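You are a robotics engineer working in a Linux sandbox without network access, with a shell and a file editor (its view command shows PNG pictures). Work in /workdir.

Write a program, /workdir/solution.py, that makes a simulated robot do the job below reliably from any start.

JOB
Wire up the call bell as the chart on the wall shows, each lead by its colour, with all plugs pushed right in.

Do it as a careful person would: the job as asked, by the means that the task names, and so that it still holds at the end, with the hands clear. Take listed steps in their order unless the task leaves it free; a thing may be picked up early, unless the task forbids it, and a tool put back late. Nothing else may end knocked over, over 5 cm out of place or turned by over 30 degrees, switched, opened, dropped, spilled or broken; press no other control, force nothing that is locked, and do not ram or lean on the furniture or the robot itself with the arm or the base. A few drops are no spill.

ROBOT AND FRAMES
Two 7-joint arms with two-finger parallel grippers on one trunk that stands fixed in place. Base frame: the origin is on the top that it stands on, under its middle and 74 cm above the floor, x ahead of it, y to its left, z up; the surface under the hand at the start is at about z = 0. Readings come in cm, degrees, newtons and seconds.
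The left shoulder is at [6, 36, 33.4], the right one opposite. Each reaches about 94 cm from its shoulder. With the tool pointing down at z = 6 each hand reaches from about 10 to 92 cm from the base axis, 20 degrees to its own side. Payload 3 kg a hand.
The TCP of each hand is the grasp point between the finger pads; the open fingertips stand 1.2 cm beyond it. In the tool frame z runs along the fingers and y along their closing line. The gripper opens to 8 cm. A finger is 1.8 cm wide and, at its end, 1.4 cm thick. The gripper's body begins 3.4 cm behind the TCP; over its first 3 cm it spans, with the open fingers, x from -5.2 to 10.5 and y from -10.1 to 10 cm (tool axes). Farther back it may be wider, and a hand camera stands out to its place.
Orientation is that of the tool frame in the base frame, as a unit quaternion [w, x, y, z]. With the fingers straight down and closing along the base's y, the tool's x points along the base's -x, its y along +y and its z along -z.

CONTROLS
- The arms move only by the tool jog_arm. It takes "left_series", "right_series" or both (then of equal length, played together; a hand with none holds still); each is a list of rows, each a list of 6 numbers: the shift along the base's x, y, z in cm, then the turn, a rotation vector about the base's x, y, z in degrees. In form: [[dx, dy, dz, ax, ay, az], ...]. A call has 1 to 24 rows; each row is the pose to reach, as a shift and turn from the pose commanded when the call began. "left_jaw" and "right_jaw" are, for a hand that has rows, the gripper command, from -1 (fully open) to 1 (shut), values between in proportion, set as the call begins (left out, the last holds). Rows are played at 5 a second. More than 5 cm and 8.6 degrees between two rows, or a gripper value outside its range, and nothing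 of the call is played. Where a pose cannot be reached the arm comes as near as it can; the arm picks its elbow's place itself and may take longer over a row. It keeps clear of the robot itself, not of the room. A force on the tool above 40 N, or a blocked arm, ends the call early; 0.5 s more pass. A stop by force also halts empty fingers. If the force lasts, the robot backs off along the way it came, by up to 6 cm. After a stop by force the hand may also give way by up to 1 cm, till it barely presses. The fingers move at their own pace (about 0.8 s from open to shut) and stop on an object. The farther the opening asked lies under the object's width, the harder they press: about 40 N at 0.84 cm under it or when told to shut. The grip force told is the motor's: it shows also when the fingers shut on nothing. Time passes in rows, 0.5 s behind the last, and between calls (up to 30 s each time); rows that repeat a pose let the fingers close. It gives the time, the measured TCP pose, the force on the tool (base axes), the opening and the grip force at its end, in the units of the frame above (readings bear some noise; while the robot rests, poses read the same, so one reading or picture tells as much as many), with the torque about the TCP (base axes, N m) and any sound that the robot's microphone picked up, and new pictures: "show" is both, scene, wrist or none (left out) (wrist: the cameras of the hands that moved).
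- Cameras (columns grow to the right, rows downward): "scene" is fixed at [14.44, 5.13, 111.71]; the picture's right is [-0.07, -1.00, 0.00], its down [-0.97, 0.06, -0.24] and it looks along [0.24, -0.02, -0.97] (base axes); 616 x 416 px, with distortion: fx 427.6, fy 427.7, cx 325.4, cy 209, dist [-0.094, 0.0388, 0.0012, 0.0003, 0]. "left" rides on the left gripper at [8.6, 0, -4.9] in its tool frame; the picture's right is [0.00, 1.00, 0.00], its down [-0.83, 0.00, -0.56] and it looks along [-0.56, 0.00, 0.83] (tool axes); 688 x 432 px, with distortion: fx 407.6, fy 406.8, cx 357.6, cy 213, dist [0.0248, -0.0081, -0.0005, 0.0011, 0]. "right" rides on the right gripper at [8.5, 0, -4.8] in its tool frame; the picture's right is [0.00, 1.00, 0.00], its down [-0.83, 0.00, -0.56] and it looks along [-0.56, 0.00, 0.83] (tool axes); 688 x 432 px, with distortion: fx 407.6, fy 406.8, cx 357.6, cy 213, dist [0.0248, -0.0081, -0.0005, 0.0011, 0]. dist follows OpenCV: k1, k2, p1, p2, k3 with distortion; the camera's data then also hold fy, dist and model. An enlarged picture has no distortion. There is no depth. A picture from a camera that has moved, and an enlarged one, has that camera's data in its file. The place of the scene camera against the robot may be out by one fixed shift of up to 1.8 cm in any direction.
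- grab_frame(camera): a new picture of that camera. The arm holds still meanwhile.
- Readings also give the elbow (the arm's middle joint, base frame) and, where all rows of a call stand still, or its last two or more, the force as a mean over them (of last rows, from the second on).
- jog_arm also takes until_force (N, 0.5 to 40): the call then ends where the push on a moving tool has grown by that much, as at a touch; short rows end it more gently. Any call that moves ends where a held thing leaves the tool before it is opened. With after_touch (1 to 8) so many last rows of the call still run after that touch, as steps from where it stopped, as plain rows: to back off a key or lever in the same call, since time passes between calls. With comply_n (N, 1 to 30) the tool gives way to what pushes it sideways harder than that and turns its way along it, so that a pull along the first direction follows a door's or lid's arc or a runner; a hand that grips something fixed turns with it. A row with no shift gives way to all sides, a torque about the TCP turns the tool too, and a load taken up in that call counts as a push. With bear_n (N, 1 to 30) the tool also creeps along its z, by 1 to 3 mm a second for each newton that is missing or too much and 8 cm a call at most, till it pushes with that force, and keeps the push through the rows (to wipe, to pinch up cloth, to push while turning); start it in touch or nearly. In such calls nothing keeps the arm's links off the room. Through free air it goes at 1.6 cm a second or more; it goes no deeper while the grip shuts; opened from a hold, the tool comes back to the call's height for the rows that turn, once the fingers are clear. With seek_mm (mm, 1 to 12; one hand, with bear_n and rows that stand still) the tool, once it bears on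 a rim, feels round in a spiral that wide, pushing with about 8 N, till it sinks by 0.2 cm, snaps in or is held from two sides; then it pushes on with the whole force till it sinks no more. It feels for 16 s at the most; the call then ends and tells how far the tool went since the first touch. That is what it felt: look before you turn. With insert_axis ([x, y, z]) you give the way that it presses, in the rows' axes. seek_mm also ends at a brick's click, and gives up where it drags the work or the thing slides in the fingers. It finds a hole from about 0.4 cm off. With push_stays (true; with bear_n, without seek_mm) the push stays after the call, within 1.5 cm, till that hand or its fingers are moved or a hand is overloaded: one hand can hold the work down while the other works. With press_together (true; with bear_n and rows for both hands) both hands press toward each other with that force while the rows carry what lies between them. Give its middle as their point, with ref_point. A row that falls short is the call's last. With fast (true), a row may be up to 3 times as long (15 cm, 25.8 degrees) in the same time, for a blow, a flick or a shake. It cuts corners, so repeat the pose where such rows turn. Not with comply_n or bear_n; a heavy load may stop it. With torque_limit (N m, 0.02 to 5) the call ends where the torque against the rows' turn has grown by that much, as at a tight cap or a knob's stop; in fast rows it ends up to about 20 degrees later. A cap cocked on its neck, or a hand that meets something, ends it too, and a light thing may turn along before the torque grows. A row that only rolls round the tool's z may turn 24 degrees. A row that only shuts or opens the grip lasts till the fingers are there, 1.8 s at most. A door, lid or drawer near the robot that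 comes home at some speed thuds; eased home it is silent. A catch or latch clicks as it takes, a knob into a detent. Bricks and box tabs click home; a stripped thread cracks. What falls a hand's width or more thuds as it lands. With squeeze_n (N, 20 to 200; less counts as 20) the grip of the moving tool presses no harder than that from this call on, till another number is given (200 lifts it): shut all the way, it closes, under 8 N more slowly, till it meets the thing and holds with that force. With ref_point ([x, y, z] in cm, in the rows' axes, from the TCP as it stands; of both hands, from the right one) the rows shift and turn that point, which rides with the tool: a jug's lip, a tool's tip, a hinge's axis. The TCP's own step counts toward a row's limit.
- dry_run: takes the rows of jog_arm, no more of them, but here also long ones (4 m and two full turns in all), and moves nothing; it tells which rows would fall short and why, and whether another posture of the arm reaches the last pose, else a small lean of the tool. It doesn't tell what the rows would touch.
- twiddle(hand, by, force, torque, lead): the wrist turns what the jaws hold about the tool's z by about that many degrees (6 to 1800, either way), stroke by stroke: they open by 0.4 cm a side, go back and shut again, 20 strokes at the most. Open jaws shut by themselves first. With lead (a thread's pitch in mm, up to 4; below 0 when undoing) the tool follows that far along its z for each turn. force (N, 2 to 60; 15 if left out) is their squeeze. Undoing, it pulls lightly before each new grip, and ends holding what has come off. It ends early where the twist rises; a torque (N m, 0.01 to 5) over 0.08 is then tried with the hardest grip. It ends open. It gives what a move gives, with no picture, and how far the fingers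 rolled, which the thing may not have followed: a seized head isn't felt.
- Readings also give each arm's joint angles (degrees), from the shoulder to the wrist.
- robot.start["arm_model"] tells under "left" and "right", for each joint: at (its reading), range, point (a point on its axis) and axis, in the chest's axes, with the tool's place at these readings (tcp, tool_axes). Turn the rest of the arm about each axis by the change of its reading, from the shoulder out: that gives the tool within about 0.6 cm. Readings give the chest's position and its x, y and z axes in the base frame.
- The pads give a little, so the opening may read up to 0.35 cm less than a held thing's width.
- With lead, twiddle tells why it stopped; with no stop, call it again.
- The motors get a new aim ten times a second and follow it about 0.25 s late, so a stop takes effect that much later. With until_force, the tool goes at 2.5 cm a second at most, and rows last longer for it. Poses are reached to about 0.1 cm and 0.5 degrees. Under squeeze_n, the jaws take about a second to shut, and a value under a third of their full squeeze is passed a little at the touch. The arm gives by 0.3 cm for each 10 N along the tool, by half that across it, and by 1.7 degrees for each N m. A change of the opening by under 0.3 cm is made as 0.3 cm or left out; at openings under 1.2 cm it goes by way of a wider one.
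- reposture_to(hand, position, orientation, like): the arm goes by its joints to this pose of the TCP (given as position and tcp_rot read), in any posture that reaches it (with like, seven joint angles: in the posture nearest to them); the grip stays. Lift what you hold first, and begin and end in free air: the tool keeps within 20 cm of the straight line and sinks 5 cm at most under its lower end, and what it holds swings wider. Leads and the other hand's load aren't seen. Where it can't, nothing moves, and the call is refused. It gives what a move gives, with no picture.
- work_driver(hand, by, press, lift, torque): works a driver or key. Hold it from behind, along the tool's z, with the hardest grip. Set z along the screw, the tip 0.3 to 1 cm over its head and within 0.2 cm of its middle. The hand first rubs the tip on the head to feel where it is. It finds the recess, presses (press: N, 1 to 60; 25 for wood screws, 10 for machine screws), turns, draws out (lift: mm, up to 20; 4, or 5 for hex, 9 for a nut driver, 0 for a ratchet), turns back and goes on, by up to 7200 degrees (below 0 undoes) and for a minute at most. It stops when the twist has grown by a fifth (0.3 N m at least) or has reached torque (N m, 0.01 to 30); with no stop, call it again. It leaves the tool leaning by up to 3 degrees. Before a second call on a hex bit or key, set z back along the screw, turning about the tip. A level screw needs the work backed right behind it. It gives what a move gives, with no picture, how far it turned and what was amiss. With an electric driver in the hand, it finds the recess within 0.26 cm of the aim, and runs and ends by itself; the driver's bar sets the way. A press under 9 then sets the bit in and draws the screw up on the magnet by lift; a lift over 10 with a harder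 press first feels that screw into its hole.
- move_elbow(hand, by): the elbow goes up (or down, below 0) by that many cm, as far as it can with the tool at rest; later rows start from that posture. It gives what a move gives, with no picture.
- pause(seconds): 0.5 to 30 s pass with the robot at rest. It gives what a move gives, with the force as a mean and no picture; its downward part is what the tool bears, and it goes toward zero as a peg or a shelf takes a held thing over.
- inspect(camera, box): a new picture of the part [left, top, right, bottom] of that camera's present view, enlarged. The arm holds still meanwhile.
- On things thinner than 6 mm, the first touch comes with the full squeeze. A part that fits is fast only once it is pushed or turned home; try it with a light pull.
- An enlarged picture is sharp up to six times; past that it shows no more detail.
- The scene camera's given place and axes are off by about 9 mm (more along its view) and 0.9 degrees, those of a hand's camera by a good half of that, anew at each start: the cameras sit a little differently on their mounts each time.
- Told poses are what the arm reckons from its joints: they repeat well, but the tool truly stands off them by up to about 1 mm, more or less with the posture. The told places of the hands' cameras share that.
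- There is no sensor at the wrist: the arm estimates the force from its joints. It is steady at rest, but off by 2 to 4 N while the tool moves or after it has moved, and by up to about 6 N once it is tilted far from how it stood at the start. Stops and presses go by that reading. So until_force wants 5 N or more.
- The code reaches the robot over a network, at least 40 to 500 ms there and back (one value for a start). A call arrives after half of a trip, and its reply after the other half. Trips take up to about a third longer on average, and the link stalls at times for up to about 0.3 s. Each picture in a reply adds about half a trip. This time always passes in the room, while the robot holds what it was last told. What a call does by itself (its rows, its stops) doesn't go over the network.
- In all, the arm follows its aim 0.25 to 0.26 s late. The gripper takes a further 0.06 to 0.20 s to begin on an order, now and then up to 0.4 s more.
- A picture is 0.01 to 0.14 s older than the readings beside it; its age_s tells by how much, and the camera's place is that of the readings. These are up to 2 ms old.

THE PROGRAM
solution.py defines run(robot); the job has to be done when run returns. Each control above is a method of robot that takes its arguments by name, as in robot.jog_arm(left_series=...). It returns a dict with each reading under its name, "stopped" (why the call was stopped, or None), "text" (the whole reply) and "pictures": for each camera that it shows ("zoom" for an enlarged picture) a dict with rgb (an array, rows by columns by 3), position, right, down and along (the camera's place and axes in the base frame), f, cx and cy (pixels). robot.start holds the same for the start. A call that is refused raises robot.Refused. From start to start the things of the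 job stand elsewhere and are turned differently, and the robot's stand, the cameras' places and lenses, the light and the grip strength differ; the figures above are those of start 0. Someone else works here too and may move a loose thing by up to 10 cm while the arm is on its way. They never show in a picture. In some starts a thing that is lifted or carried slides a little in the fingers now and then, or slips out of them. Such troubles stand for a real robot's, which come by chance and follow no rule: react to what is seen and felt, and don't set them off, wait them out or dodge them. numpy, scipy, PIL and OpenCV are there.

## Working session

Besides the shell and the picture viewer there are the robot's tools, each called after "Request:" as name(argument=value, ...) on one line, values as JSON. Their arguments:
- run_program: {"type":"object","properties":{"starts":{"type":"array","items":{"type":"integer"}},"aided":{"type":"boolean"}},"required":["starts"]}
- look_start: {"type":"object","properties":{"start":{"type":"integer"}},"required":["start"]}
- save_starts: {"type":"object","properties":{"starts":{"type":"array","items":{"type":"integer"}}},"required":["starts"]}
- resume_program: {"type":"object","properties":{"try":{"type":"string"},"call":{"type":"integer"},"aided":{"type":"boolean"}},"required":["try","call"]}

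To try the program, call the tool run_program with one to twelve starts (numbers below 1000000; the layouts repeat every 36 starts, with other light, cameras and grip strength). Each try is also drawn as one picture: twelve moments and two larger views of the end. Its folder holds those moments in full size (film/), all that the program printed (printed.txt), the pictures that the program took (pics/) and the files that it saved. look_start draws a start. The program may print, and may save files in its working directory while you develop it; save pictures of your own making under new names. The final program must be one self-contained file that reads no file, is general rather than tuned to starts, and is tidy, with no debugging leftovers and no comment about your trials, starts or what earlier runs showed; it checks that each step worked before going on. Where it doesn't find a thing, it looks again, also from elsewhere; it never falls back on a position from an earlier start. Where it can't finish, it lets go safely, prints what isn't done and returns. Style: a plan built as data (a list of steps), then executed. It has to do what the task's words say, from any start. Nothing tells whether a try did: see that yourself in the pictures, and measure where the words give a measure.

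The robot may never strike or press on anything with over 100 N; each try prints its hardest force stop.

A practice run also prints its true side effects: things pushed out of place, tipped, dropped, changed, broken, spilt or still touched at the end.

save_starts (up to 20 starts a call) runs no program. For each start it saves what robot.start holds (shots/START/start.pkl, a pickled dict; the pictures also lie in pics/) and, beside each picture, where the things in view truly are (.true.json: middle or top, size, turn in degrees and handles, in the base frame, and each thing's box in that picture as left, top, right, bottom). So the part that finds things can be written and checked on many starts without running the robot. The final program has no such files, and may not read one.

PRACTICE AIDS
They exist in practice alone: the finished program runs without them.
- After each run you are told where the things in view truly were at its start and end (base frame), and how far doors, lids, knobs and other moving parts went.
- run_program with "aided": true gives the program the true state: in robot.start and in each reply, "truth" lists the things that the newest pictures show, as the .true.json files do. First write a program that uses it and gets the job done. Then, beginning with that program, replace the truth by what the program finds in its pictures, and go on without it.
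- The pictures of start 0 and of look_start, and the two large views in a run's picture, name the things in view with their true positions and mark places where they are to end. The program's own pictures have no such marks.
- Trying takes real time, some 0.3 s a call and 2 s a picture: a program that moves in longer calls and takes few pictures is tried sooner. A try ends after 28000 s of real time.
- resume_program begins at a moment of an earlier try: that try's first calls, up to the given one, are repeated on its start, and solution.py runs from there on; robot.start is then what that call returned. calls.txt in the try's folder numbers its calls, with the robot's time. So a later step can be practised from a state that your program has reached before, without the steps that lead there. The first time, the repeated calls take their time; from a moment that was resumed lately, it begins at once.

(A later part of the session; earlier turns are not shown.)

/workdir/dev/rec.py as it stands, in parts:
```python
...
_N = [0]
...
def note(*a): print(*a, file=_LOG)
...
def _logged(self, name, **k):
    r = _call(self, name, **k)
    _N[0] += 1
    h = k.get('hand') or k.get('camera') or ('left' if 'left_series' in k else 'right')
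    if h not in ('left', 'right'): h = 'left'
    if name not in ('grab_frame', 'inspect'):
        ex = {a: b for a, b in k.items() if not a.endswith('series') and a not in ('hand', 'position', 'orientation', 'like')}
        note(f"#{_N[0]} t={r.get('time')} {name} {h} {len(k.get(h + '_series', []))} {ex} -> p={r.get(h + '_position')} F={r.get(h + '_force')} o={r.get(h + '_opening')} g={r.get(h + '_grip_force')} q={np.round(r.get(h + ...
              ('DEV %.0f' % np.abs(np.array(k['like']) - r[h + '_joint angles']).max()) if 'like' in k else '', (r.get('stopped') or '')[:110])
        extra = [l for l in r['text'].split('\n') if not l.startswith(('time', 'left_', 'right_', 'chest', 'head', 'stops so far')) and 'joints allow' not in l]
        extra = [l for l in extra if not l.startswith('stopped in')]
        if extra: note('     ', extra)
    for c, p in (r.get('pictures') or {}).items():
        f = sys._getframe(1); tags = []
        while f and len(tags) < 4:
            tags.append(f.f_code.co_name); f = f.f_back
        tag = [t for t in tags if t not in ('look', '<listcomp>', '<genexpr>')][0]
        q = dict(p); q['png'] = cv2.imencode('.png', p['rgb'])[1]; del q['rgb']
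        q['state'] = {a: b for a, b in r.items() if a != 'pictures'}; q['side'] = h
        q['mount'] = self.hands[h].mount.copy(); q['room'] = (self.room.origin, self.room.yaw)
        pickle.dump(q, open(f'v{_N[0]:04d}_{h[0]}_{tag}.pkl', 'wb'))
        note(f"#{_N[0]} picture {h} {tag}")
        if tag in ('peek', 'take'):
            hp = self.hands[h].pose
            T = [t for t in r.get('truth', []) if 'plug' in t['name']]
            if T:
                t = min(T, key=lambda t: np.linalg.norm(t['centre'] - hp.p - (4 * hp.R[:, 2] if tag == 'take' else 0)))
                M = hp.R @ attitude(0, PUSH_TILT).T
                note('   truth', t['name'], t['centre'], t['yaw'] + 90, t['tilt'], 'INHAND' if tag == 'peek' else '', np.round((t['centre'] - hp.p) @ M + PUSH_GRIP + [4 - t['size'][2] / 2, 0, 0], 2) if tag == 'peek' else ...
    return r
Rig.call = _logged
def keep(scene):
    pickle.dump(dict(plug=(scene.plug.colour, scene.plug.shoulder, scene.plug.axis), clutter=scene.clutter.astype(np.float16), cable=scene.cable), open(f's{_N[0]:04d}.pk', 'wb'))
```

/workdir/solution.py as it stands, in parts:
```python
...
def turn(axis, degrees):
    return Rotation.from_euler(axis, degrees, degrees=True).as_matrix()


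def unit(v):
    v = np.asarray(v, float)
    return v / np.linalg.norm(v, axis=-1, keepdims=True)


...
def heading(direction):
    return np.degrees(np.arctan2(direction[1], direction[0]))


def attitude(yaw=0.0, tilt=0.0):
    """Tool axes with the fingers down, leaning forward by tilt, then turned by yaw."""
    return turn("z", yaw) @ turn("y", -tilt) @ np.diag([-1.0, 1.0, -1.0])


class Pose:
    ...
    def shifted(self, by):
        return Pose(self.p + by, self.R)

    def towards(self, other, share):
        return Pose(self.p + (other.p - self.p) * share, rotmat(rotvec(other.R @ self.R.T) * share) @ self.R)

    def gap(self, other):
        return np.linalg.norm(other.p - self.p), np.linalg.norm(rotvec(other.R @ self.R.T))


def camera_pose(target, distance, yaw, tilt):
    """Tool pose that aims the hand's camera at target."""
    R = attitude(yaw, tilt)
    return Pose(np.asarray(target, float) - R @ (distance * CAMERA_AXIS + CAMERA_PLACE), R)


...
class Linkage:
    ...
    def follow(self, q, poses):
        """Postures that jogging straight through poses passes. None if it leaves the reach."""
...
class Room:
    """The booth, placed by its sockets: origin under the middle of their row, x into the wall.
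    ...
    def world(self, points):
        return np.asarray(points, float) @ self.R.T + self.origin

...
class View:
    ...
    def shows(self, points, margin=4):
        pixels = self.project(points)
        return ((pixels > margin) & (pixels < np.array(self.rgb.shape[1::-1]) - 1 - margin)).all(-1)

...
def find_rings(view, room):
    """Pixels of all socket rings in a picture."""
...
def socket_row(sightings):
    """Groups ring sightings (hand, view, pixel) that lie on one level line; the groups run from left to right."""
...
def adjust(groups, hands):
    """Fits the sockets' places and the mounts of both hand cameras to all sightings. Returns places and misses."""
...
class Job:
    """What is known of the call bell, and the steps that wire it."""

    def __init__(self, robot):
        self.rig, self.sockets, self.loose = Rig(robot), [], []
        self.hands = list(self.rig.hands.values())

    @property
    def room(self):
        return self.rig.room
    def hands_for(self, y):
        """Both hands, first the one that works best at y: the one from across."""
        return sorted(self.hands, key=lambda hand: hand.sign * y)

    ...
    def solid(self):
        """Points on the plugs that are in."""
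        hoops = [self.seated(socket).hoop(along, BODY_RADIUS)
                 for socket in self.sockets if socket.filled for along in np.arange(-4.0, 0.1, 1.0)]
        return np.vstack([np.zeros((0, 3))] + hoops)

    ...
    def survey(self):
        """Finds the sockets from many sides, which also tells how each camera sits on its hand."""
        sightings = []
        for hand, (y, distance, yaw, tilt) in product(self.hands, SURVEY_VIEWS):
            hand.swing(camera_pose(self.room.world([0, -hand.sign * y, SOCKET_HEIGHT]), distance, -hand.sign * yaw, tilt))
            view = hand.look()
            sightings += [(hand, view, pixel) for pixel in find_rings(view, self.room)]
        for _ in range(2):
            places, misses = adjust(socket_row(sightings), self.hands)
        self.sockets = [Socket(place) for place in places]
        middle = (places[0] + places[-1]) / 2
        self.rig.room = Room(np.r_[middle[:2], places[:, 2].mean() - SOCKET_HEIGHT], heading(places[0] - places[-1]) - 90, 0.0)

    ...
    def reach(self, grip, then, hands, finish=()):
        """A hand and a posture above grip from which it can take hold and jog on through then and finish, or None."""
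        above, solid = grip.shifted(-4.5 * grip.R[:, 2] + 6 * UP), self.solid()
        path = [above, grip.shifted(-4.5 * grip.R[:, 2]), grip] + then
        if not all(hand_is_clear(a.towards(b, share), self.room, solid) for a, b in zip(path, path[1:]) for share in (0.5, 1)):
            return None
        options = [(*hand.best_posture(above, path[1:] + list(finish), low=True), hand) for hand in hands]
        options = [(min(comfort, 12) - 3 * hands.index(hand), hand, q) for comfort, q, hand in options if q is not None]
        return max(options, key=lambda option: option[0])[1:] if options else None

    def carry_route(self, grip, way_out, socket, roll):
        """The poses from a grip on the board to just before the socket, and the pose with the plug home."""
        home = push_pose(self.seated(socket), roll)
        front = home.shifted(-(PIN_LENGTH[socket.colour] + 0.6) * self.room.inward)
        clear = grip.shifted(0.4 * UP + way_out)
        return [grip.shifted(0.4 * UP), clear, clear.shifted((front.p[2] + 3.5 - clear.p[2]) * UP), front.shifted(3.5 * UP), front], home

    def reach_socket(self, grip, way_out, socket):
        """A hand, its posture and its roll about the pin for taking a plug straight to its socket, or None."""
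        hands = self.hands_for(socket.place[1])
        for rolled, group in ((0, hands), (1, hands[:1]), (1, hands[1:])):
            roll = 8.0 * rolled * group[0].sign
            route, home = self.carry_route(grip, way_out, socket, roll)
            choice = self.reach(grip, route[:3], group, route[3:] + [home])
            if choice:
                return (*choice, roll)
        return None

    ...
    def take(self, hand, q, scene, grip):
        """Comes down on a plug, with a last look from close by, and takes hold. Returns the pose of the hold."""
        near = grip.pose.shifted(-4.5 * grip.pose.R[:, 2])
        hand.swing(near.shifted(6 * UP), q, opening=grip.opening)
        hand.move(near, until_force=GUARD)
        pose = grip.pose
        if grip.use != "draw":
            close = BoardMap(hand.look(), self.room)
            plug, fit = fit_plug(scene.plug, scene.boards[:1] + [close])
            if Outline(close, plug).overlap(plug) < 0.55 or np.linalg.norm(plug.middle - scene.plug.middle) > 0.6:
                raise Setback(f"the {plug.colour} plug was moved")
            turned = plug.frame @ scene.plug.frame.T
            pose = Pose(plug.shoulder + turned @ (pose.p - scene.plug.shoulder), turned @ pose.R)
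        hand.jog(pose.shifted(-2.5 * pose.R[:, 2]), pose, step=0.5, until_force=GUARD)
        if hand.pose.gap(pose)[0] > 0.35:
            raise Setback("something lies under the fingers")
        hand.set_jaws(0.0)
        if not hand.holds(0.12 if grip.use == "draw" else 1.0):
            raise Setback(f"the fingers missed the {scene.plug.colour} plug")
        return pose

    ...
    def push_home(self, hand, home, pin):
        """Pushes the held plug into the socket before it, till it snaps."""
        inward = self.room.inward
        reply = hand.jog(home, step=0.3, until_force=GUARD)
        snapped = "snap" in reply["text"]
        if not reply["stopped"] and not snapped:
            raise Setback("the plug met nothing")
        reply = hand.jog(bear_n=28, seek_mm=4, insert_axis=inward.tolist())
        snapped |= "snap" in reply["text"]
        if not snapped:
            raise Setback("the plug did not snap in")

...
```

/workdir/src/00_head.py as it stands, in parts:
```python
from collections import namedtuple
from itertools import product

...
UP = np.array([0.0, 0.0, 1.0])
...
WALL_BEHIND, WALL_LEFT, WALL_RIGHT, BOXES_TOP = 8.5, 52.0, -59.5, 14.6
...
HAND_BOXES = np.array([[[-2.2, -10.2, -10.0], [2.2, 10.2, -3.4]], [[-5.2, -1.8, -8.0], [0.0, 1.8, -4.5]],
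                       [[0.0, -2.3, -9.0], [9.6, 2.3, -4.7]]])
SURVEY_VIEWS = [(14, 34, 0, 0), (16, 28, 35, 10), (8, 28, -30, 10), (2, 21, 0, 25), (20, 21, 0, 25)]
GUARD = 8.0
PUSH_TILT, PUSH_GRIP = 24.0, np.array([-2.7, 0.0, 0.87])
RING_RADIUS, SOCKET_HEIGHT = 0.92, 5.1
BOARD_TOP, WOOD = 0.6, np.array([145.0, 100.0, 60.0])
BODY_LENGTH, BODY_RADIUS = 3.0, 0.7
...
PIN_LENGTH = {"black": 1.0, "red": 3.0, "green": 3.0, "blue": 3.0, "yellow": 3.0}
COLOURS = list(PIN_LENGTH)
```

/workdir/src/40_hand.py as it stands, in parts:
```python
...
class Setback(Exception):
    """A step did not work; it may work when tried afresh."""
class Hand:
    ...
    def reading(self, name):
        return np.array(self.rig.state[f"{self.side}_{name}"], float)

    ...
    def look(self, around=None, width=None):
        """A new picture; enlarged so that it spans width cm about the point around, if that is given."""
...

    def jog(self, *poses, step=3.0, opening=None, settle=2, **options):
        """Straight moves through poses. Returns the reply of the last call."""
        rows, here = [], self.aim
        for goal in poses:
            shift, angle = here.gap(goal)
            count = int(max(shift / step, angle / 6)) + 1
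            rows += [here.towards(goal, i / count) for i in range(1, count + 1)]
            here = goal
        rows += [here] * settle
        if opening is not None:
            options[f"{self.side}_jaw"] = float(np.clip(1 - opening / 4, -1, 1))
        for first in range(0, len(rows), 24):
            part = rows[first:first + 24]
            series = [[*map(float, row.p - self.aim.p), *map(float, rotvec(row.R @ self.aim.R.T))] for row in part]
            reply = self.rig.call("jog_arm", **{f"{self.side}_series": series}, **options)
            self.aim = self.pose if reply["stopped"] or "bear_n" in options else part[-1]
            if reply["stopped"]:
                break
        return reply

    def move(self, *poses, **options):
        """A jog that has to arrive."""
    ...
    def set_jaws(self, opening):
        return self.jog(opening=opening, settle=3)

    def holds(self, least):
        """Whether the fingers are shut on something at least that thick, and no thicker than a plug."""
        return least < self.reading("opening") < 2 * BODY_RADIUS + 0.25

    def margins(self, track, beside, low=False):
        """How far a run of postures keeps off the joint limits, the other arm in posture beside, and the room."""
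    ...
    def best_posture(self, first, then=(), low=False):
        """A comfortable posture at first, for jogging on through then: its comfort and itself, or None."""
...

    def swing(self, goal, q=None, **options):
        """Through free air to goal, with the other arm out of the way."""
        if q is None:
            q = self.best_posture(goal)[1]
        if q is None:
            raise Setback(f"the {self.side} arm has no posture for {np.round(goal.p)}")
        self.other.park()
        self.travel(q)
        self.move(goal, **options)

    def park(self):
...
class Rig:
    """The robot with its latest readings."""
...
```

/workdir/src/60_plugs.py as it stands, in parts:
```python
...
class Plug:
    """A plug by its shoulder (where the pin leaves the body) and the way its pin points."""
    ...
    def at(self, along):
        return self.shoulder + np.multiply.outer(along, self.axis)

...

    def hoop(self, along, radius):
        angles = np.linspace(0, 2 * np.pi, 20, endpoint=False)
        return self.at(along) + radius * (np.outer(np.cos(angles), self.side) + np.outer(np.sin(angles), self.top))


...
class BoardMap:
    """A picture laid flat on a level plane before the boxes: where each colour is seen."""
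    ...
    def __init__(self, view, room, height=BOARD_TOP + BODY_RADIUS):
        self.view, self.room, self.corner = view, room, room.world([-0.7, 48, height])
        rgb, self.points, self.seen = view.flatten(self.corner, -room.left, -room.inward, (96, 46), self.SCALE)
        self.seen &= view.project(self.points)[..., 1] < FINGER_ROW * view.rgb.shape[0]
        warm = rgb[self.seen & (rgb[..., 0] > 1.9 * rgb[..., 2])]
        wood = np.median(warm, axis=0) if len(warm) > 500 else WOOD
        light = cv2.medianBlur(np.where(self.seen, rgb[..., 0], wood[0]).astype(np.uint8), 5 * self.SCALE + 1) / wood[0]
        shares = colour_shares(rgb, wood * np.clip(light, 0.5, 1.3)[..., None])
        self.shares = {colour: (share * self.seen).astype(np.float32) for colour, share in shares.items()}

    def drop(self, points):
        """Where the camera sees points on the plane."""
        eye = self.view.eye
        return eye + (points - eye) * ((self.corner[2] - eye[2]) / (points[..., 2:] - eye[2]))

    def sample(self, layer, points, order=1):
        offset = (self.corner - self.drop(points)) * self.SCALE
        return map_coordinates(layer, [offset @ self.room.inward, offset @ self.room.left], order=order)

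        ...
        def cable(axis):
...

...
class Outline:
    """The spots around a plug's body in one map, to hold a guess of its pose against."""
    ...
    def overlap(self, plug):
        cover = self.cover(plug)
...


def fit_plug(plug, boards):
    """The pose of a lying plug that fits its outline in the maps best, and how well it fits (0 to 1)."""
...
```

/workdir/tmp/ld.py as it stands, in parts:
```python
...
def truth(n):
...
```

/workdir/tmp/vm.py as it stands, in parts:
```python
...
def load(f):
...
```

```bash
cd /workdir && cp -r src tmp/src_010 && python3 - <<'E'
import re
def sub(f,a,b,n=1):
    s=open(f).read(); assert s.count(a)>=1,(f,a); open(f,'w').write(s.replace(a,b) if n==0 else s.replace(a,b,n))
sub('src/00_head.py','from itertools import product','from itertools import combinations, permutations, product')
sub('src/00_head.py','COLOURS = list(PIN_LENGTH)','''COLOURS = list(PIN_LENGTH)
CABLE_LENGTH = 38.0
FREE, TIGHT = 3.0, 8.0
CLEAR_HEIGHT = 21.0
SHAKES = [(2.4, 0), (8.0, 0), (4.0, 35), (4.0, -35), (2.4, 70), (2.4, -70)]''')
sub('src/40_hand.py','''        rows, here = [], self.aim
''','''        if poses and not self.can_jog(*poses):
            raise Setback(f"the {self.side} arm has no room for its next move")
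        rows, here = [], self.aim
''')
sub('src/40_hand.py','''    def jog(self,''','''    def can_jog(self, *poses):
        """Whether the arm keeps off its limits, the other arm and the room on a straight way through poses."""
        track, beside = self.arm.follow(self.joints, poses), self.other.joints
        least = np.minimum(0.0, self.margins([self.joints], beside, low=True)) - 3
        return track is not None and (self.margins(track, beside, low=True) > least).all()

    def jog(self,''')
sub('src/40_hand.py','''    def swing(self, goal, q=None, **options):
        """Through free air to goal, with the other arm out of the way."""''','''    def swing(self, goal, q=None, opening=8.0):
        """Through free air to goal, with the other arm out of the way."""''')
sub('src/40_hand.py','''        self.move(goal, **options)
''','''        self.move(goal, opening=opening)
''')
sub('src/60_plugs.py','room.world([-0.7, 48, height])','room.world([0, 48, height])')
sub('src/60_plugs.py','''        warm = rgb[''','''        self.seen &= room.local(self.drop(self.points, room.origin[2] + BOARD_TOP))[..., 0] < -0.3
        warm = rgb[''')
sub('src/60_plugs.py','''    def drop(self, points):
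        """Where the camera sees points on the plane."""
        eye = self.view.eye
        return eye + (points - eye) * ((self.corner[2] - eye[2]) / (points[..., 2:] - eye[2]))
''','''    def drop(self, points, level=None):
        """Where the camera sees points on the plane, or on another level."""
        eye, level = self.view.eye, self.corner[2] if level is None else level
        return eye + (points - eye) * ((level - eye[2]) / (points[..., 2:] - eye[2]))
''')
sub('src/60_plugs.py','''    def hoop(self''','''    def headed(self, yaw, shift=0.0):
        """Lying level with that heading, its middle shifted."""
        axis = turn("z", yaw)[:, 0]
        return Plug(self.colour, self.middle + shift + axis * BODY_LENGTH / 2, axis)

    def carries(self, pose, to):
        """Where a pose that rides with this plug is when the plug lies like the plug to."""
        turned = to.frame @ self.frame.T
        return Pose(to.shoulder + turned @ (pose.p - self.shoulder), turned @ pose.R)

    def hoop(self''')
E
cat > src/65_clutter.py <<'E'


# ---------------------------------------------------------------- where to take hold

Grip = namedtuple("Grip", "pose opening crowding awkward lever", defaults=(0.0, 0.0, 0.0))


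def push_pose(plug, roll=0.0):
    """How the hand holds a plug to push it home: leaning back, so that it stays clear of the boxes."""
    frame = plug.frame @ turn("x", roll)
    return Pose(plug.shoulder + frame @ PUSH_GRIP, frame @ attitude(0, PUSH_TILT))


def pinch_pose(point, yaw, tilt, lowest):
    """The fingertips around point, their lowest edge at the height lowest."""
    R = attitude(yaw, tilt)
    return Pose(np.r_[point[:2] - 0.8 * R[:2, 2], lowest + 0.9 * abs(R[2, 0]) + 1.2 * abs(R[2, 2])], R)


def backed(pose):
    """The hand drawn back along its fingers till they are clear of what they held."""
    return pose.shifted(-4.5 * pose.R[:, 2])


def raised(pose, height):
    return pose.shifted((height - pose.p[2]) * UP)


def hand_is_clear(pose, room, solid):
    """Whether the gripper's body keeps off the boxes, the board and the points solid."""
    corners = np.array([corner for low, high in HAND_BOXES for corner in product(*zip(low, high))])
    x, _, z = room.local(corners @ pose.R.T + pose.p).T
    local = (solid - pose.p) @ pose.R
    inside = ((local[:, None] > HAND_BOXES[:, 0] - [0.3, 0.3, 9]) & (local[:, None] < HAND_BOXES[:, 1] + 0.3)).all(-1)
    return not inside.any() and (z > BOARD_TOP + 0.7).all() and ((x < -0.3) | (z > BOXES_TOP + 0.3)).all()


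def crowding(points, pose, opening=PLUG_OPENING, margin=0.1):
    """How much of points lies where the open fingers pass, or between them, as they come down to pose."""
    x, y, z = ((points - pose.p) @ pose.R).T
    reach = opening / 2 + 1.4 + 0.25 * np.minimum(1.2 - z, 4.6)
    depth = np.min([0.9 - np.abs(x), reach - np.abs(y), 1.2 - z], axis=0) + margin
    return np.clip(depth, 0, 0.5).sum()


def natural_heading(plug, anchor):
    """About how the stiff cable turns a loose plug while the lead's other end is in the socket at anchor."""
    back, aside = anchor[0] - plug.middle[0], plug.middle[1] - anchor[1]
    return np.sign(aside) * np.clip(2 * abs(aside) + 3.6 * back - 40, -20, 70)


def arch(first, second, room):
    """About where the cable hangs between two sockets."""
    share = np.linspace(0, 1, 160)[:, None]
    depth = 0.41 * np.sqrt(max(CABLE_LENGTH ** 2 - np.sum((second - first) ** 2), 0))
    return first + share * (second - first) - (4 + 4 * depth * share * (1 - share)) * room.inward - 2.5 * UP


class Scene:
    """The points of all that lies and hangs around middle, with their colours, carved out of several maps."""

    def __init__(self, boards, plugs, middle):
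        self.boards, self.plugs, self.room = boards, plugs, boards[0].room
        self.floor = min(self.room.origin[2] + BOARD_TOP, middle[2] - BODY_RADIUS)
        span = np.arange(-15, 15, 0.25)
        points = np.stack(np.meshgrid(span, span, np.arange(0.2, 6, 0.25)), -1).reshape(-1, 3) + np.r_[middle[:2], self.floor]
        labels = np.array([board.sample(board.labels(), points, order=0) for board in boards])
        filled = (labels != 1).all(0)
        votes = np.array([(labels[:, filled] == number + 2).sum(0) for number in range(len(COLOURS))])
        sure = votes.max(0) >= 2
        self.points, self.colours = points[filled][sure], np.array(COLOURS)[votes.argmax(0)[sure]]


class Spot:
    """A loose plug that is to go into socket: its cable, the clutter around it, and how it can be held and moved.

    anchor is the socket that the lead's other end is in, or goes into first; None if this end goes first.
    """

    def __init__(self, scene, plug, socket, anchor):
        self.scene, self.room, self.plug, self.socket, self.anchor = scene, scene.room, plug, socket, anchor
        self.tied = anchor is not None and anchor.filled
        points, mine = scene.points, scene.colours == plug.colour
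        self.cable = self.trace(points[mine])
        along, across, up = plug.local(points).T
        own = (mine | (scene.colours == "black")) & (np.abs(across) < 1.25) & (up < 1.8)
        own &= (along > -BODY_LENGTH - 2) & (along < plug.pin + 0.6)
        for link in self.cable:
            own |= mine & (np.linalg.norm((points - link) * [1, 1, 0.55], axis=1) < 0.9)
        pins = [other.hoop(along, 0.35) for other in scene.plugs for along in np.arange(0, other.pin, 0.3)
                if np.linalg.norm(other.middle - plug.middle) > 1]
        self.clutter = np.vstack([points[~own]] + pins)
        self.foreign = np.vstack([points[~own & ~mine]] + pins)

    def trace(self, points):
        """The first stretch of the plug's cable, a point for each cm."""
        links, way, gaps = [self.plug.at(-BODY_LENGTH - 1)], -self.plug.axis, 0
        while len(links) < 13 and gaps < 3:
            ahead = links[-1] + way
            near = points[np.linalg.norm((points - ahead) * [1, 1, 0.6], axis=1) < 0.65]
            gaps = 0 if len(near) > 4 else gaps + 1
            way = unit(0.25 * way + unit(near.mean(0) - links[-1])) if gaps == 0 else way
            links.append(links[-1] + way)
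        return np.array(links[:len(links) - gaps])

    def when_taken(self, plug):
        """How the plug, lying like that now, will lie when its turn comes."""
        return plug if self.anchor is None or self.tied else plug.headed(natural_heading(plug, self.anchor.place))

    def trouble(self, plug, margin):
        """How crowded the plug, lying like that now, will be when its turn comes."""
        later = self.when_taken(plug)
        if later is plug:
            return crowding(self.clutter, push_pose(plug), margin=margin)
        return max(crowding(self.foreign, push_pose(lying), margin=margin + 0.3) for lying in (plug, later))

    def push_grip(self):
        poses = [push_pose(self.plug).shifted(aside * self.plug.side) for aside in (0, -0.2, 0.2)]
        grips = [Grip(pose, PLUG_OPENING, crowding(self.clutter, pose), 0.2 * (i > 0)) for i, pose in enumerate(poses)]
        return min(grips, key=lambda grip: grip.crowding + grip.awkward)

    def moving_grips(self):
        """Grips on the body and on the cable; lever is how far from the plug they hold."""
        for along, tilt, flip, lowest in product((-1.5, -0.8, -2.2), (0, 12, 24, -12), (0, 180), (0.15, 0.42)):
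            yaw = heading(self.plug.axis) + flip
            pose = pinch_pose(self.plug.at(along), yaw, tilt, self.plug.at(along)[2] - BODY_RADIUS + lowest)
            awkward = abs(along + 1.5) + abs(tilt) / 20 + lowest + 1 - np.cos(np.radians(yaw))
            yield Grip(pose, PLUG_OPENING, crowding(self.clutter, pose), awkward)
        for i, tilt, flip in product(range(1, len(self.cable) - 1), (0, 15, -15), (0, 180)):
            if self.cable[i, 2] < self.scene.floor + 1.3:
                yaw = heading(self.cable[i - 1] - self.cable[i + 1]) + flip
                pose = pinch_pose(self.cable[i], yaw, tilt, self.scene.floor + 0.05)
                awkward = 2 + 0.3 * abs(i - 2) + abs(tilt) / 20 + 1 - np.cos(np.radians(yaw))
                yield Grip(pose, CABLE_OPENING, crowding(self.clutter, pose, CABLE_OPENING, 0.2), awkward, i)

    def way_out(self):
        """The shift that draws the pin from under whatever lies across it."""
        along, across, up = self.plug.local(self.clutter).T
        over = along[(np.abs(across) < 0.5) & (up > 0.3) & (along > -1.5) & (along < self.plug.pin + 0.3)]
        back = self.plug.pin + 1.0 - np.percentile(over, 10) if len(over) > 5 else 0.0
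        return -back * unit(self.plug.axis * [1, 1, 0])

    def open_places(self):
        """Other places for the plug, each with a cost, the best first."""
        places, now = [], heading(self.plug.axis)
        drop = self.room.origin[2] + BOARD_TOP + BODY_RADIUS - self.plug.middle[2]
        for ahead, aside in product(np.arange(-13.5, 19, 1.5), np.arange(-10.5, 11, 1.5)):
            place = self.plug.headed(0.4 * now + 2 * aside, self.room.R @ [ahead, aside, drop])
            cost = 0.4 * np.hypot(ahead, aside)
            if self.anchor is not None:
                offset = place.middle - self.anchor.place
                cost += 0.5 * max(0.0, 7 - offset[1] * np.sign(self.socket.place[1] - self.anchor.place[1]))
                cost += 2 * max(0.0, np.linalg.norm(offset) - CABLE_LENGTH)
            if self.tied:
                bent = now - natural_heading(self.plug, self.anchor.place)
                place = place.headed(natural_heading(place, self.anchor.place) + 0.5 * bent)
            x, y, _ = self.room.local(place.middle)
            if -23 < x < -6.5 and abs(y) < 31 and np.hypot(ahead, aside) > 2.5:
                along, across, _ = place.local(self.clutter).T
                under = ((np.abs(across) < 1.2) & (along > -5) & (along < place.pin + 0.5)).sum()
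                cost += self.trouble(place, 0.4) + 0.05 * self.trouble(place, 1.3) + 0.02 * under + 0.3 * max(0.0, -16 - x)
                places.append((cost, place))
        return sorted(places, key=lambda entry: entry[0])

    def moves(self, tolerance):
        """Ways to move the plug, as a grip and a place, the best first."""
        grips = [grip for grip in self.moving_grips() if grip.crowding < tolerance]
        moves = []
        for cost, place in self.open_places()[:150]:
            ahead, aside, _ = self.plug.local(place.middle) - self.plug.local(self.plug.middle)
            limp = 0.1 * abs(aside) + 0.4 * max(0.0, ahead)
            moves += [(cost + 2 * grip.crowding + grip.awkward + grip.lever * limp, grip, place) for grip in grips]
        return [move[1:] for move in sorted(moves, key=lambda move: move[0])]

    def move_route(self, grip, place):
        """The poses that take the plug to place: in a hop, or along the board if it is held by its cable."""
        end, low = self.plug.carries(grip.pose, place), grip.pose.shifted(0.4 * UP)
        if grip.lever or self.way_out().any():
            return [low, end.shifted(0.4 * UP), end.shifted(0.1 * UP)]
        return [low.shifted(1.6 * UP), end.shifted(2.0 * UP), end.shifted(0.1 * UP)]
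E
sed -i 's/^GUARD = 8.0/GUARD = 8.0\nPLUG_OPENING, CABLE_OPENING = 2.3, 1.5/' src/00_head.py
cat > src/70_skills.py <<'E'


# ---------------------------------------------------------------- the work

class Socket:
    def __init__(self, place):
        self.place, self.name, self.colour, self.filled = place, "", None, False


class Job:
    """What is known of the call bell, and the steps that wire it."""

    def __init__(self, robot):
        self.rig, self.sockets, self.loose = Rig(robot), [], []
        self.hands = list(self.rig.hands.values())
        self.mishaps = Counter()

    @property
    def room(self):
        return self.rig.room

    def hands_for(self, y):
        """Both hands, first the one that works best at y: the one from across."""
        return sorted(self.hands, key=lambda hand: hand.sign * y)

    def ends(self, colour):
        """The two sockets of a lead, the left one first."""
        return [socket for socket in self.sockets if socket.colour == colour]

    def seated(self, socket):
        return Plug(socket.colour, socket.place, self.room.inward)

    def solid(self):
        """Points on the plugs that are in."""
        hoops = [self.seated(socket).hoop(along, BODY_RADIUS)
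                 for socket in self.sockets if socket.filled for along in np.arange(-4.0, 0.1, 1.0)]
        return np.vstack([np.zeros((0, 3))] + hoops)

    # -------- looking

    def park(self):
        for hand in self.hands:
            hand.park()

    def survey(self):
        """Finds the sockets from many sides, which also tells how each camera sits on its hand."""
        sightings = []
        for hand, (y, distance, yaw, tilt) in product(self.hands, SURVEY_VIEWS):
            hand.swing(camera_pose(self.room.world([0, -hand.sign * y, SOCKET_HEIGHT]), distance, -hand.sign * yaw, tilt))
            view = hand.look()
            sightings += [(hand, view, pixel) for pixel in find_rings(view, self.room)]
        for _ in range(2):
            places, misses = adjust(socket_row(sightings), self.hands)
        self.sockets = [Socket(place) for place in places]
        middle = (places[0] + places[-1]) / 2
        self.rig.room = Room(np.r_[middle[:2], places[:, 2].mean() - SOCKET_HEIGHT], heading(places[0] - places[-1]) - 90, 0.0)

    def glance(self, hands, poses):
        """A picture from the first of poses that one of hands can take."""
        for hand, pose in product(hands, poses):
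            q = hand.best_posture(pose)[1]
            if q is not None:
                hand.swing(pose, q)
                return hand.look()
        raise Setback(f"neither arm can look from {np.round(poses[0].p)}")

    def note_plugs(self, board):
        """Updates the loose plugs with what a map shows, and returns the ones it shows."""
        seated = [board.drop(self.seated(socket).middle) for socket in self.sockets if socket.filled]
        found = [plug for colour in COLOURS for plug in board.plugs(colour)
                 if all(np.linalg.norm(plug.middle - image) > 1.5 for image in seated)]
        shown = board.sample(cv2.erode(board.seen.astype(np.uint8), np.ones((31, 31))),
                             np.reshape([plug.middle for plug in self.loose], (-1, 3)), order=0)
        self.loose = found + [plug for plug, visible in zip(self.loose, shown) if not visible
                              and all(np.linalg.norm(plug.middle - other.middle) > 1.2 for other in found)]
        return found

    def scan_board(self, colour=None):
        """Looks for loose plugs: over the board, or from more and more sides till those of a colour are found."""
        for y, distance, yaw, tilt in SCAN_VIEWS if colour else SCAN_VIEWS[:2]:
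            target = self.room.world([-15, y, 0])
            poses = [camera_pose(target, distance, share * yaw, tilt) for share in (1, 0.5, 0)]
            self.note_plugs(BoardMap(self.glance(self.hands_for(y), poses), self.room))
            if colour and len(self.pairs(colour)) == sum(not socket.filled for socket in self.ends(colour)):
                return

    def pairs(self, colour):
        """The lead's empty sockets, each with its loose plug; first the one that draws away from the other."""
        sockets = [socket for socket in self.ends(colour) if not socket.filled]
        plugs = [plug for plug in self.loose if plug.colour == colour][:len(sockets)]
        if len(plugs) < 2:
            return [(min(sockets, key=lambda socket: abs(socket.place[1] - plug.middle[1])), plug) for plug in plugs]
        left, right = sorted(plugs, key=lambda plug: -plug.middle[1])
        left_first = sockets[0].place[1] - 1.3 * right.middle[1] > 1.3 * left.middle[1] - sockets[1].place[1]
        return list(zip(sockets, (left, right)))[::1 if left_first else -1]

    def next_plugs(self, colour):
        """The pair that comes next, and the other one if its plug lies close by."""
        pairs = self.pairs(colour)
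        return [pair for pair in pairs if np.linalg.norm(pair[1].middle - pairs[0][1].middle) < 13]

    def study(self, colour):
        """Looks at a lead's loose plugs from above and from both sides. Returns their spots, the next one first."""
        for _ in range(3):
            if len(self.pairs(colour)) < sum(not socket.filled for socket in self.ends(colour)):
                self.scan_board(colour)
            expected = self.next_plugs(colour)
            if not expected:
                raise Setback(f"no loose {colour} plug was found")
            middle = np.mean([plug.middle for _, plug in expected], axis=0)
            hands = self.hands_for(middle[1] + expected[0][0].place[1])
            poses = [camera_pose(middle - 2 * self.room.inward, distance, 0, tilt)
                     for distance, tilt in product((27, 33), (-16, -8, 0))]
            boards = [BoardMap(self.glance(hands, poses), self.room)]
            found, pairs = self.note_plugs(boards[0]), self.next_plugs(colour)
            if len(pairs) >= len(expected) and all(plug in found and np.linalg.norm(plug.middle - middle) < 8 for _, plug in pairs):
                break
        else:
            raise Setback(f"the {colour} plugs were not found again")
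        for side in (1, -1):
            poses = [camera_pose(middle - 1.5 * self.room.inward, distance, side * yaw, tilt)
                     for (yaw, tilt), distance in product(((42, 10), (42, 0), (28, 5), (55, -10), (15, 10), (5, 15)), (27, 33))]
            boards.append(BoardMap(self.glance(hands, poses), self.room))
        scene, spots = Scene(boards, found, middle), []
        for socket, plug in pairs:
            plug, fit = fit_plug(plug, boards)
            if fit < 0.6:
                raise Setback(f"a {colour} plug was moved")
            other = next(end for end in self.ends(colour) if end is not socket)
            spots.append(Spot(scene, plug, socket, other if spots or other.filled else None))
        return spots

    # -------- choosing

    def lead_order(self):
        """The colours still to wire, in the order in which the leads get least in each other's way."""
        colours = [colour for colour in COLOURS if any(not socket.filled for socket in self.ends(colour))]
        plugs = {colour: [plug for plug in self.loose if plug.colour == colour] for colour in colours}
        lying = {colour: np.reshape([plug.at(np.arange(-16, plug.pin, 0.25)) for plug in plugs[colour]], (-1, 3))
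                 for colour in colours}
        hanging = {colour: arch(*[socket.place for socket in self.ends(colour)], self.room) for colour in colours}

        def hindrance(points, colour, margin):
            return sum(min(1.0, crowding(points, push_pose(plug), margin=margin) / 6) for plug in plugs[colour])

        cost = {(early, late): hindrance(lying[late], early, 0.7) + hindrance(hanging[early], late, 1.0)
                + 0.3 * hindrance(hanging[early], late, 3.0) + 0.05 * (early == "black")
                for early, late in permutations(colours, 2)}
        return min(permutations(colours), key=lambda order: sum(cost[pair] for pair in combinations(order, 2)))

    def reach(self, grip, then, hands, finish=()):
        """A hand and a posture above grip from which it can take hold and jog on through then and finish, or None."""
        path, solid = [backed(grip).shifted(6 * UP), backed(grip), grip] + then, self.solid()
        if not all(hand_is_clear(a.towards(b, share), self.room, solid) for a, b in zip(path, path[1:]) for share in (0.5, 1)):
            return None
        path += finish
        path += [backed(path[-1]), raised(backed(path[-1]), CLEAR_HEIGHT)]
        options = [(*hand.best_posture(path[0], path[1:], low=True), hand) for hand in hands]
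        options = [(min(comfort, 12) - 3 * hands.index(hand), hand, q) for comfort, q, hand in options if q is not None]
        return max(options, key=lambda option: option[0])[1:] if options else None

    def carry_route(self, grip, way_out, socket, roll):
        """The poses from a grip on the board to just before the socket, and the pose with the plug home."""
        home = push_pose(self.seated(socket), roll)
        front = home.shifted(-(PIN_LENGTH[socket.colour] + 0.6) * self.room.inward)
        over, clear = front.shifted(3.5 * UP), grip.shifted(0.4 * UP + way_out)
        return [grip.shifted(0.4 * UP), clear, raised(clear, over.p[2]), over, front], home

    def reach_socket(self, grip, way_out, socket):
        """A hand, its posture and its roll about the pin for taking a plug straight to its socket, or None."""
        hands = self.hands_for(socket.place[1])
        for rolled, group in ((0, hands), (1, hands[:1]), (1, hands[1:])):
            roll = 8.0 * rolled * group[0].sign
            route, home = self.carry_route(grip, way_out, socket, roll)
            choice = self.reach(grip, route[:3], group, route[3:] + [home])
            if choice:
                return (*choice, roll)
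        return None

    def choose_move(self, spot, tolerance):
        """A hand, its posture, a grip and a route that move a plug to where it can be taken, or None."""
        verdicts, failed = [], Counter()
        for grip, place in spot.moves(tolerance):
            verdict = next((good for near, good in verdicts if np.linalg.norm(near - place.middle) < 2.2), None)
            if verdict is None:
                later = push_pose(spot.when_taken(place)).shifted(-1.5 * self.room.inward)
                verdict = self.reach_socket(later, np.zeros(3), spot.socket) is not None
                verdicts.append((place.middle, verdict))
            if verdict and failed[id(grip)] < 2:
                route = spot.move_route(grip, place)
                choice = self.reach(grip.pose, route, self.hands_for(spot.plug.middle[1] + spot.socket.place[1]))
                if choice:
                    note("   moving", "lever", grip.lever, "crowd", round(grip.crowding, 1), "awk", round(grip.awkward, 1), np.round(spot.plug.shoulder, 1), "->", np.round(place.shoulder, 1), round(heading(place.axis)), "trouble", round(spot.trouble(place, 0.1), 1))
                    return (*choice, grip, route)
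                failed[id(grip)] += 1
        return None

    # -------- handling

    def take(self, hand, q, grip, spot=None):
        """Comes down and takes hold, after a last look from close by at the spot's plug. Returns the pose of the hold."""
        pose = grip.pose
        hand.swing(backed(pose).shifted(6 * UP), q, grip.opening)
        hand.move(backed(pose), until_force=GUARD)
        if spot:
            close = BoardMap(hand.look(), self.room)
            plug = fit_plug(spot.plug, [spot.scene.boards[0], close])[0]
            if Outline(close, plug).overlap(plug) < 0.55 or np.linalg.norm(plug.middle - spot.plug.middle) > 0.6:
                raise Setback(f"the {plug.colour} plug was moved")
            pose = spot.plug.carries(pose, plug)
        hand.jog(pose.shifted(-2.5 * pose.R[:, 2]), pose, step=0.5, until_force=GUARD)
        if hand.pose.gap(pose)[0] > 0.35:
            raise Setback("something lies under the fingers")
        hand.set_jaws(0.0)
        if not hand.holds(0.08 if grip.lever else 1.0):
            raise Setback("the fingers did not get their hold")
        return pose

    def let_go(self, hand):
        """Opens the fingers and takes the hand up, shaking off a cable that has caught on them."""
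        if hand.reading("opening") < PLUG_OPENING - 0.2:
            hand.set_jaws(PLUG_OPENING + 0.1)
        hand.aim = hand.pose
        if hand.pose.p[2] < 7 and hand.can_jog(backed(hand.pose)):
            hand.jog(backed(hand.pose), until_force=GUARD + 2)
        low = hand.pose
        for opening, twist in SHAKES:
            turned = Pose(low.p, turn("z", twist) @ low.R)
            ways = [[turned, raised(turned, height)] for height in (CLEAR_HEIGHT, 14) if height > low.p[2]]
            way = next((way for way in ways if hand.can_jog(*way)), None)
            if way is None and twist == 0:
                return
            if way and hand_is_clear(turned, self.room, self.solid()) or twist == 0:
                if not hand.jog(*way, opening=opening, until_force=GUARD + 2)["stopped"]:
                    return
                note("   HOOKED", opening, twist)
                hand.jog(raised(hand.pose, low.p[2]), until_force=2 * GUARD)
        raise Setback(f"the {hand.side} hand is caught in a cable")

    def push_home(self, hand, home):
        """Pushes the held plug into the socket before it, till it snaps."""
        inward = self.room.inward
        heard = hand.jog(home, step=0.3, until_force=GUARD)
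        if not heard["stopped"] and "snap" not in heard["text"]:
            raise Setback("the plug met nothing")
        heard = heard["text"] + hand.jog(bear_n=28, seek_mm=4, insert_axis=inward.tolist())["text"]
        if "snap" not in heard:
            raise Setback("the plug did not snap in")

    def plug_in(self, spot, grip, hand, q, roll):
        held = self.take(hand, q, grip, spot)
        route, home = self.carry_route(held, spot.way_out(), spot.socket, roll)
        try:
            hand.move(*route, until_force=GUARD + 2)
            self.peek(hand)
            if not hand.holds(1.0):
                raise Setback(f"the {spot.plug.colour} plug slipped out")
            self.push_home(hand, home)
        except Setback:
            self.put_back(hand, route)
            raise
        spot.socket.filled = True
        self.loose.remove(min(self.loose, key=lambda plug: np.linalg.norm(plug.middle - spot.plug.middle)))
        self.let_go(hand)

    def put_back(self, hand, route):
        """Draws a plug that is still held off the boxes and lays it down where it was lifted."""
        if hand.holds(0.08):
            hand.aim = hand.pose
            out = hand.pose.shifted(min(0.0, (route[-1].p - hand.pose.p) @ self.room.inward) * self.room.inward)
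            way = [out, raised(out, route[2].p[2]), route[2], route[1]] if out.p[2] > 4 else []
            if hand.can_jog(*way):
                hand.jog(*way, until_force=2 * GUARD)

    def peek(self, hand):
        return hand.look(hand.pose.p - 0.6 * UP, 6)

    def make_room(self, spot):
        """Moves a plug to where it can be taken. Tells whether there was a way to."""
        choice = self.choose_move(spot, FREE) or self.choose_move(spot, TIGHT)
        if choice:
            hand, q, grip, route = choice
            self.take(hand, q, grip, None if grip.lever else spot)
            hand.jog(*route, until_force=GUARD + 2)
            moved = hand.pose.p - grip.pose.p
            self.loose = [plug.headed(heading(plug.axis), moved * [1, 1, 0])
                          if np.linalg.norm(plug.middle - spot.plug.middle) < 1 else plug for plug in self.loose]
            self.let_go(hand)
        return choice is not None

    def wire(self, colour):
        """Puts both plugs of a lead into their sockets, moving them into the open first where need be."""
        favours = 2
        for _ in range(9):
            if all(socket.filled for socket in self.ends(colour)):
                return
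            spot, *others = self.study(colour)
            grip = spot.push_grip()
            choice = self.reach_socket(grip.pose, spot.way_out(), spot.socket)
            note("   plug", colour, np.round(spot.plug.shoulder, 1), round(heading(spot.plug.axis)), "to", round(spot.socket.place[1]), "push", round(grip.crowding, 1), choice and (choice[0].side, choice[2]),
                 "out", np.round(spot.way_out(), 1), "cable", len(spot.cable), [(np.round(o.plug.shoulder, 1), round(heading(o.when_taken(o.plug).axis)), round(o.trouble(o.plug, 0.1), 1)) for o in others])
            keep(spot)
            if choice is None or grip.crowding > FREE or self.mishaps[colour] > 1:
                self.mishaps[colour] = min(self.mishaps[colour], 1)
                if self.make_room(spot):
                    continue
            if favours and others and not self.will_do(others[0]) and self.make_room(others[0]):
                favours -= 1
                continue
            if choice is None or grip.crowding > TIGHT:
                break
            self.mishaps[colour] += 1
            self.plug_in(spot, grip, *choice)
            self.mishaps[colour] = 0
        raise Setback(f"a {colour} plug lies where it cannot be taken")

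    def will_do(self, spot):
        """Whether a lead's second plug can stay where it lies till its turn comes."""
        later = push_pose(spot.when_taken(spot.plug))
        return spot.trouble(spot.plug, 0.1) < TIGHT and self.reach_socket(later, np.zeros(3), spot.socket) is not None
E
sed -i 's/^from collections import namedtuple/from collections import Counter, namedtuple/; s/^GUARD = 8.0/SCAN_VIEWS = [(15, 34, 0, 0), (-15, 34, 0, 0), (0, 44, 0, -16), (28, 36, 25, -8), (-28, 36, -25, -8), (10, 28, -30, 0),\n              (-10, 28, 30, 0)]\nGUARD = 8.0/' src/00_head.py
python3 - <<'E'
s=open('/workdir/dev/rec.py').read()
s=s.replace("def keep(scene):","def keep(scene):").replace("extra = [l for l in extra if not l.startswith('stopped in')]","extra = [l for l in extra if not l.startswith(('stopped in', 'hardest press'))]")
s=s.replace("tag = [t for t in tags if t not in ('look', '<listcomp>', '<genexpr>')][0]","tag = [t for t in tags if t not in ('look', 'glance', '<listcomp>', '<genexpr>')][0]").replace("len(tags) < 4","len(tags) < 5")
open('/workdir/dev/rec.py','w').write(s)
E
cat > dev/e8.py <<'E'
PAIRS = [('blue', 9), ('blue', 3), ('yellow', 10), ('yellow', 5), ('red', 7), ('red', 2), ('green', 6), ('green', 4), ('black', 1), ('black', 0)]
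def run(robot):
    job = Job(robot); job.park(); job.survey()
    note(np.round([s.place for s in job.sockets], 2).tolist())
    for c, k in PAIRS: job.sockets[k].colour = c
    for rnd in range(2):
        job.scan_board()
        order = job.lead_order(); note('ORDER', order)
        if not order: break
        for c in order:
            for t in range(3):
                note('=====', c, t)
                try:
                    job.wire(c); break
                except Setback as e:
                    note('SETBACK', e); print(c, str(e)[:90])
                    for h in job.hands:
                        if h.pose.p[2] < 16: job.let_go(h)
                    if 'cannot be taken' in str(e): break
        if all(s.filled for s in job.sockets if s.colour): break
    print('filled', sum(s.filled for s in job.sockets), 'calls', _N[0], 'cpu', round(time.process_time()))
    for y in (22, 3, -18):
        job.glance(job.hands_for(y), [Pose(job.room.world([x, y, 28]), attitude()) for x in (-1, -3, -5)])
    job.park()
E
cat > tmp/k5.py <<'E'
exec(open('/workdir/tmp/ld.py').read())
class R: pass
r=R(); r.start=pickle.load(open('/workdir/shots/0/start.pkl','rb'))
PAIRS = [('blue', 9), ('blue', 3), ('yellow', 10), ('yellow', 5), ('red', 7), ('red', 2), ('green', 6), ('green', 4), ('black', 1), ('black', 0)]
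job=Job(r)
for n in range(36):
    sh=5 if n in (4,19,25,29) else 0
    job.rig.room=Room([50.5,2.5+sh,0],0,0)
    job.sockets=[Socket(np.array([50.5,y+sh,5.1])) for y in (30.5,19.5,14,9.5,5,.5,-7.5,-12,-16.5,-21,-25.5)]
    for c,k in PAIRS: job.sockets[k].colour=c
    job.loose=[Plug(c,s,a) for c,s,a,_ in truth(n)]
    print(n,[c[:3]+('L' if job.pairs(c) and job.pairs(c)[0][0] is job.ends(c)[0] else 'R') for c in job.lead_order()])
E
python3 tmp/k5.py | tr -d "'," | paste - - -; cat src/*.py dev/rec.py dev/e8.py > solution.py
```

```text
0 [redL yelL greR bluL blaR]	1 [yelR redL greR bluL blaR]	2 [redR bluL yelL blaR greR]
3 [yelL redL greR bluL blaR]	4 [yelL blaR redL greR bluL]	5 [redL greR bluL yelL blaL]
6 [yelL redL greR bluL blaR]	7 [redL yelL greR bluL blaR]	8 [yelL redL greR bluL blaR]
9 [redL bluL yelL greR blaL]	10 [redR bluL yelR greR blaR]	11 [yelL redL greR bluL blaR]
12 [yelL redL greR bluL blaR]	13 [redL greR bluL yelL blaR]	14 [redL greR bluL yelL blaR]
15 [yelL redL greR bluL blaR]	16 [yelL redL greR bluL blaR]	17 [redL yelL greR bluL blaR]
18 [redL bluL yelL greR blaR]	19 [redL bluL yelL blaR greR]	20 [redL bluL yelL greR blaR]
21 [redL bluL yelR greR blaL]	22 [redL bluL yelL greR blaR]	23 [redR bluL yelL greR blaR]
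24 [yelL redL greR bluL blaR]	25 [redL greR bluR yelR blaR]	26 [redL greR bluL yelL blaL]
27 [yelR greR redL bluL blaR]	28 [redL bluL yelL greR blaR]	29 [redR greR bluL yelL blaR]
30 [yelR redR greR bluL blaL]	31 [redL yelL greR bluL blaR]	32 [redL bluL yelL greR blaR]
33 [redL yelL greR bluL blaR]	34 [redL yelL greR bluL blaR]	35 [redL bluL yelL greR blaR]
```

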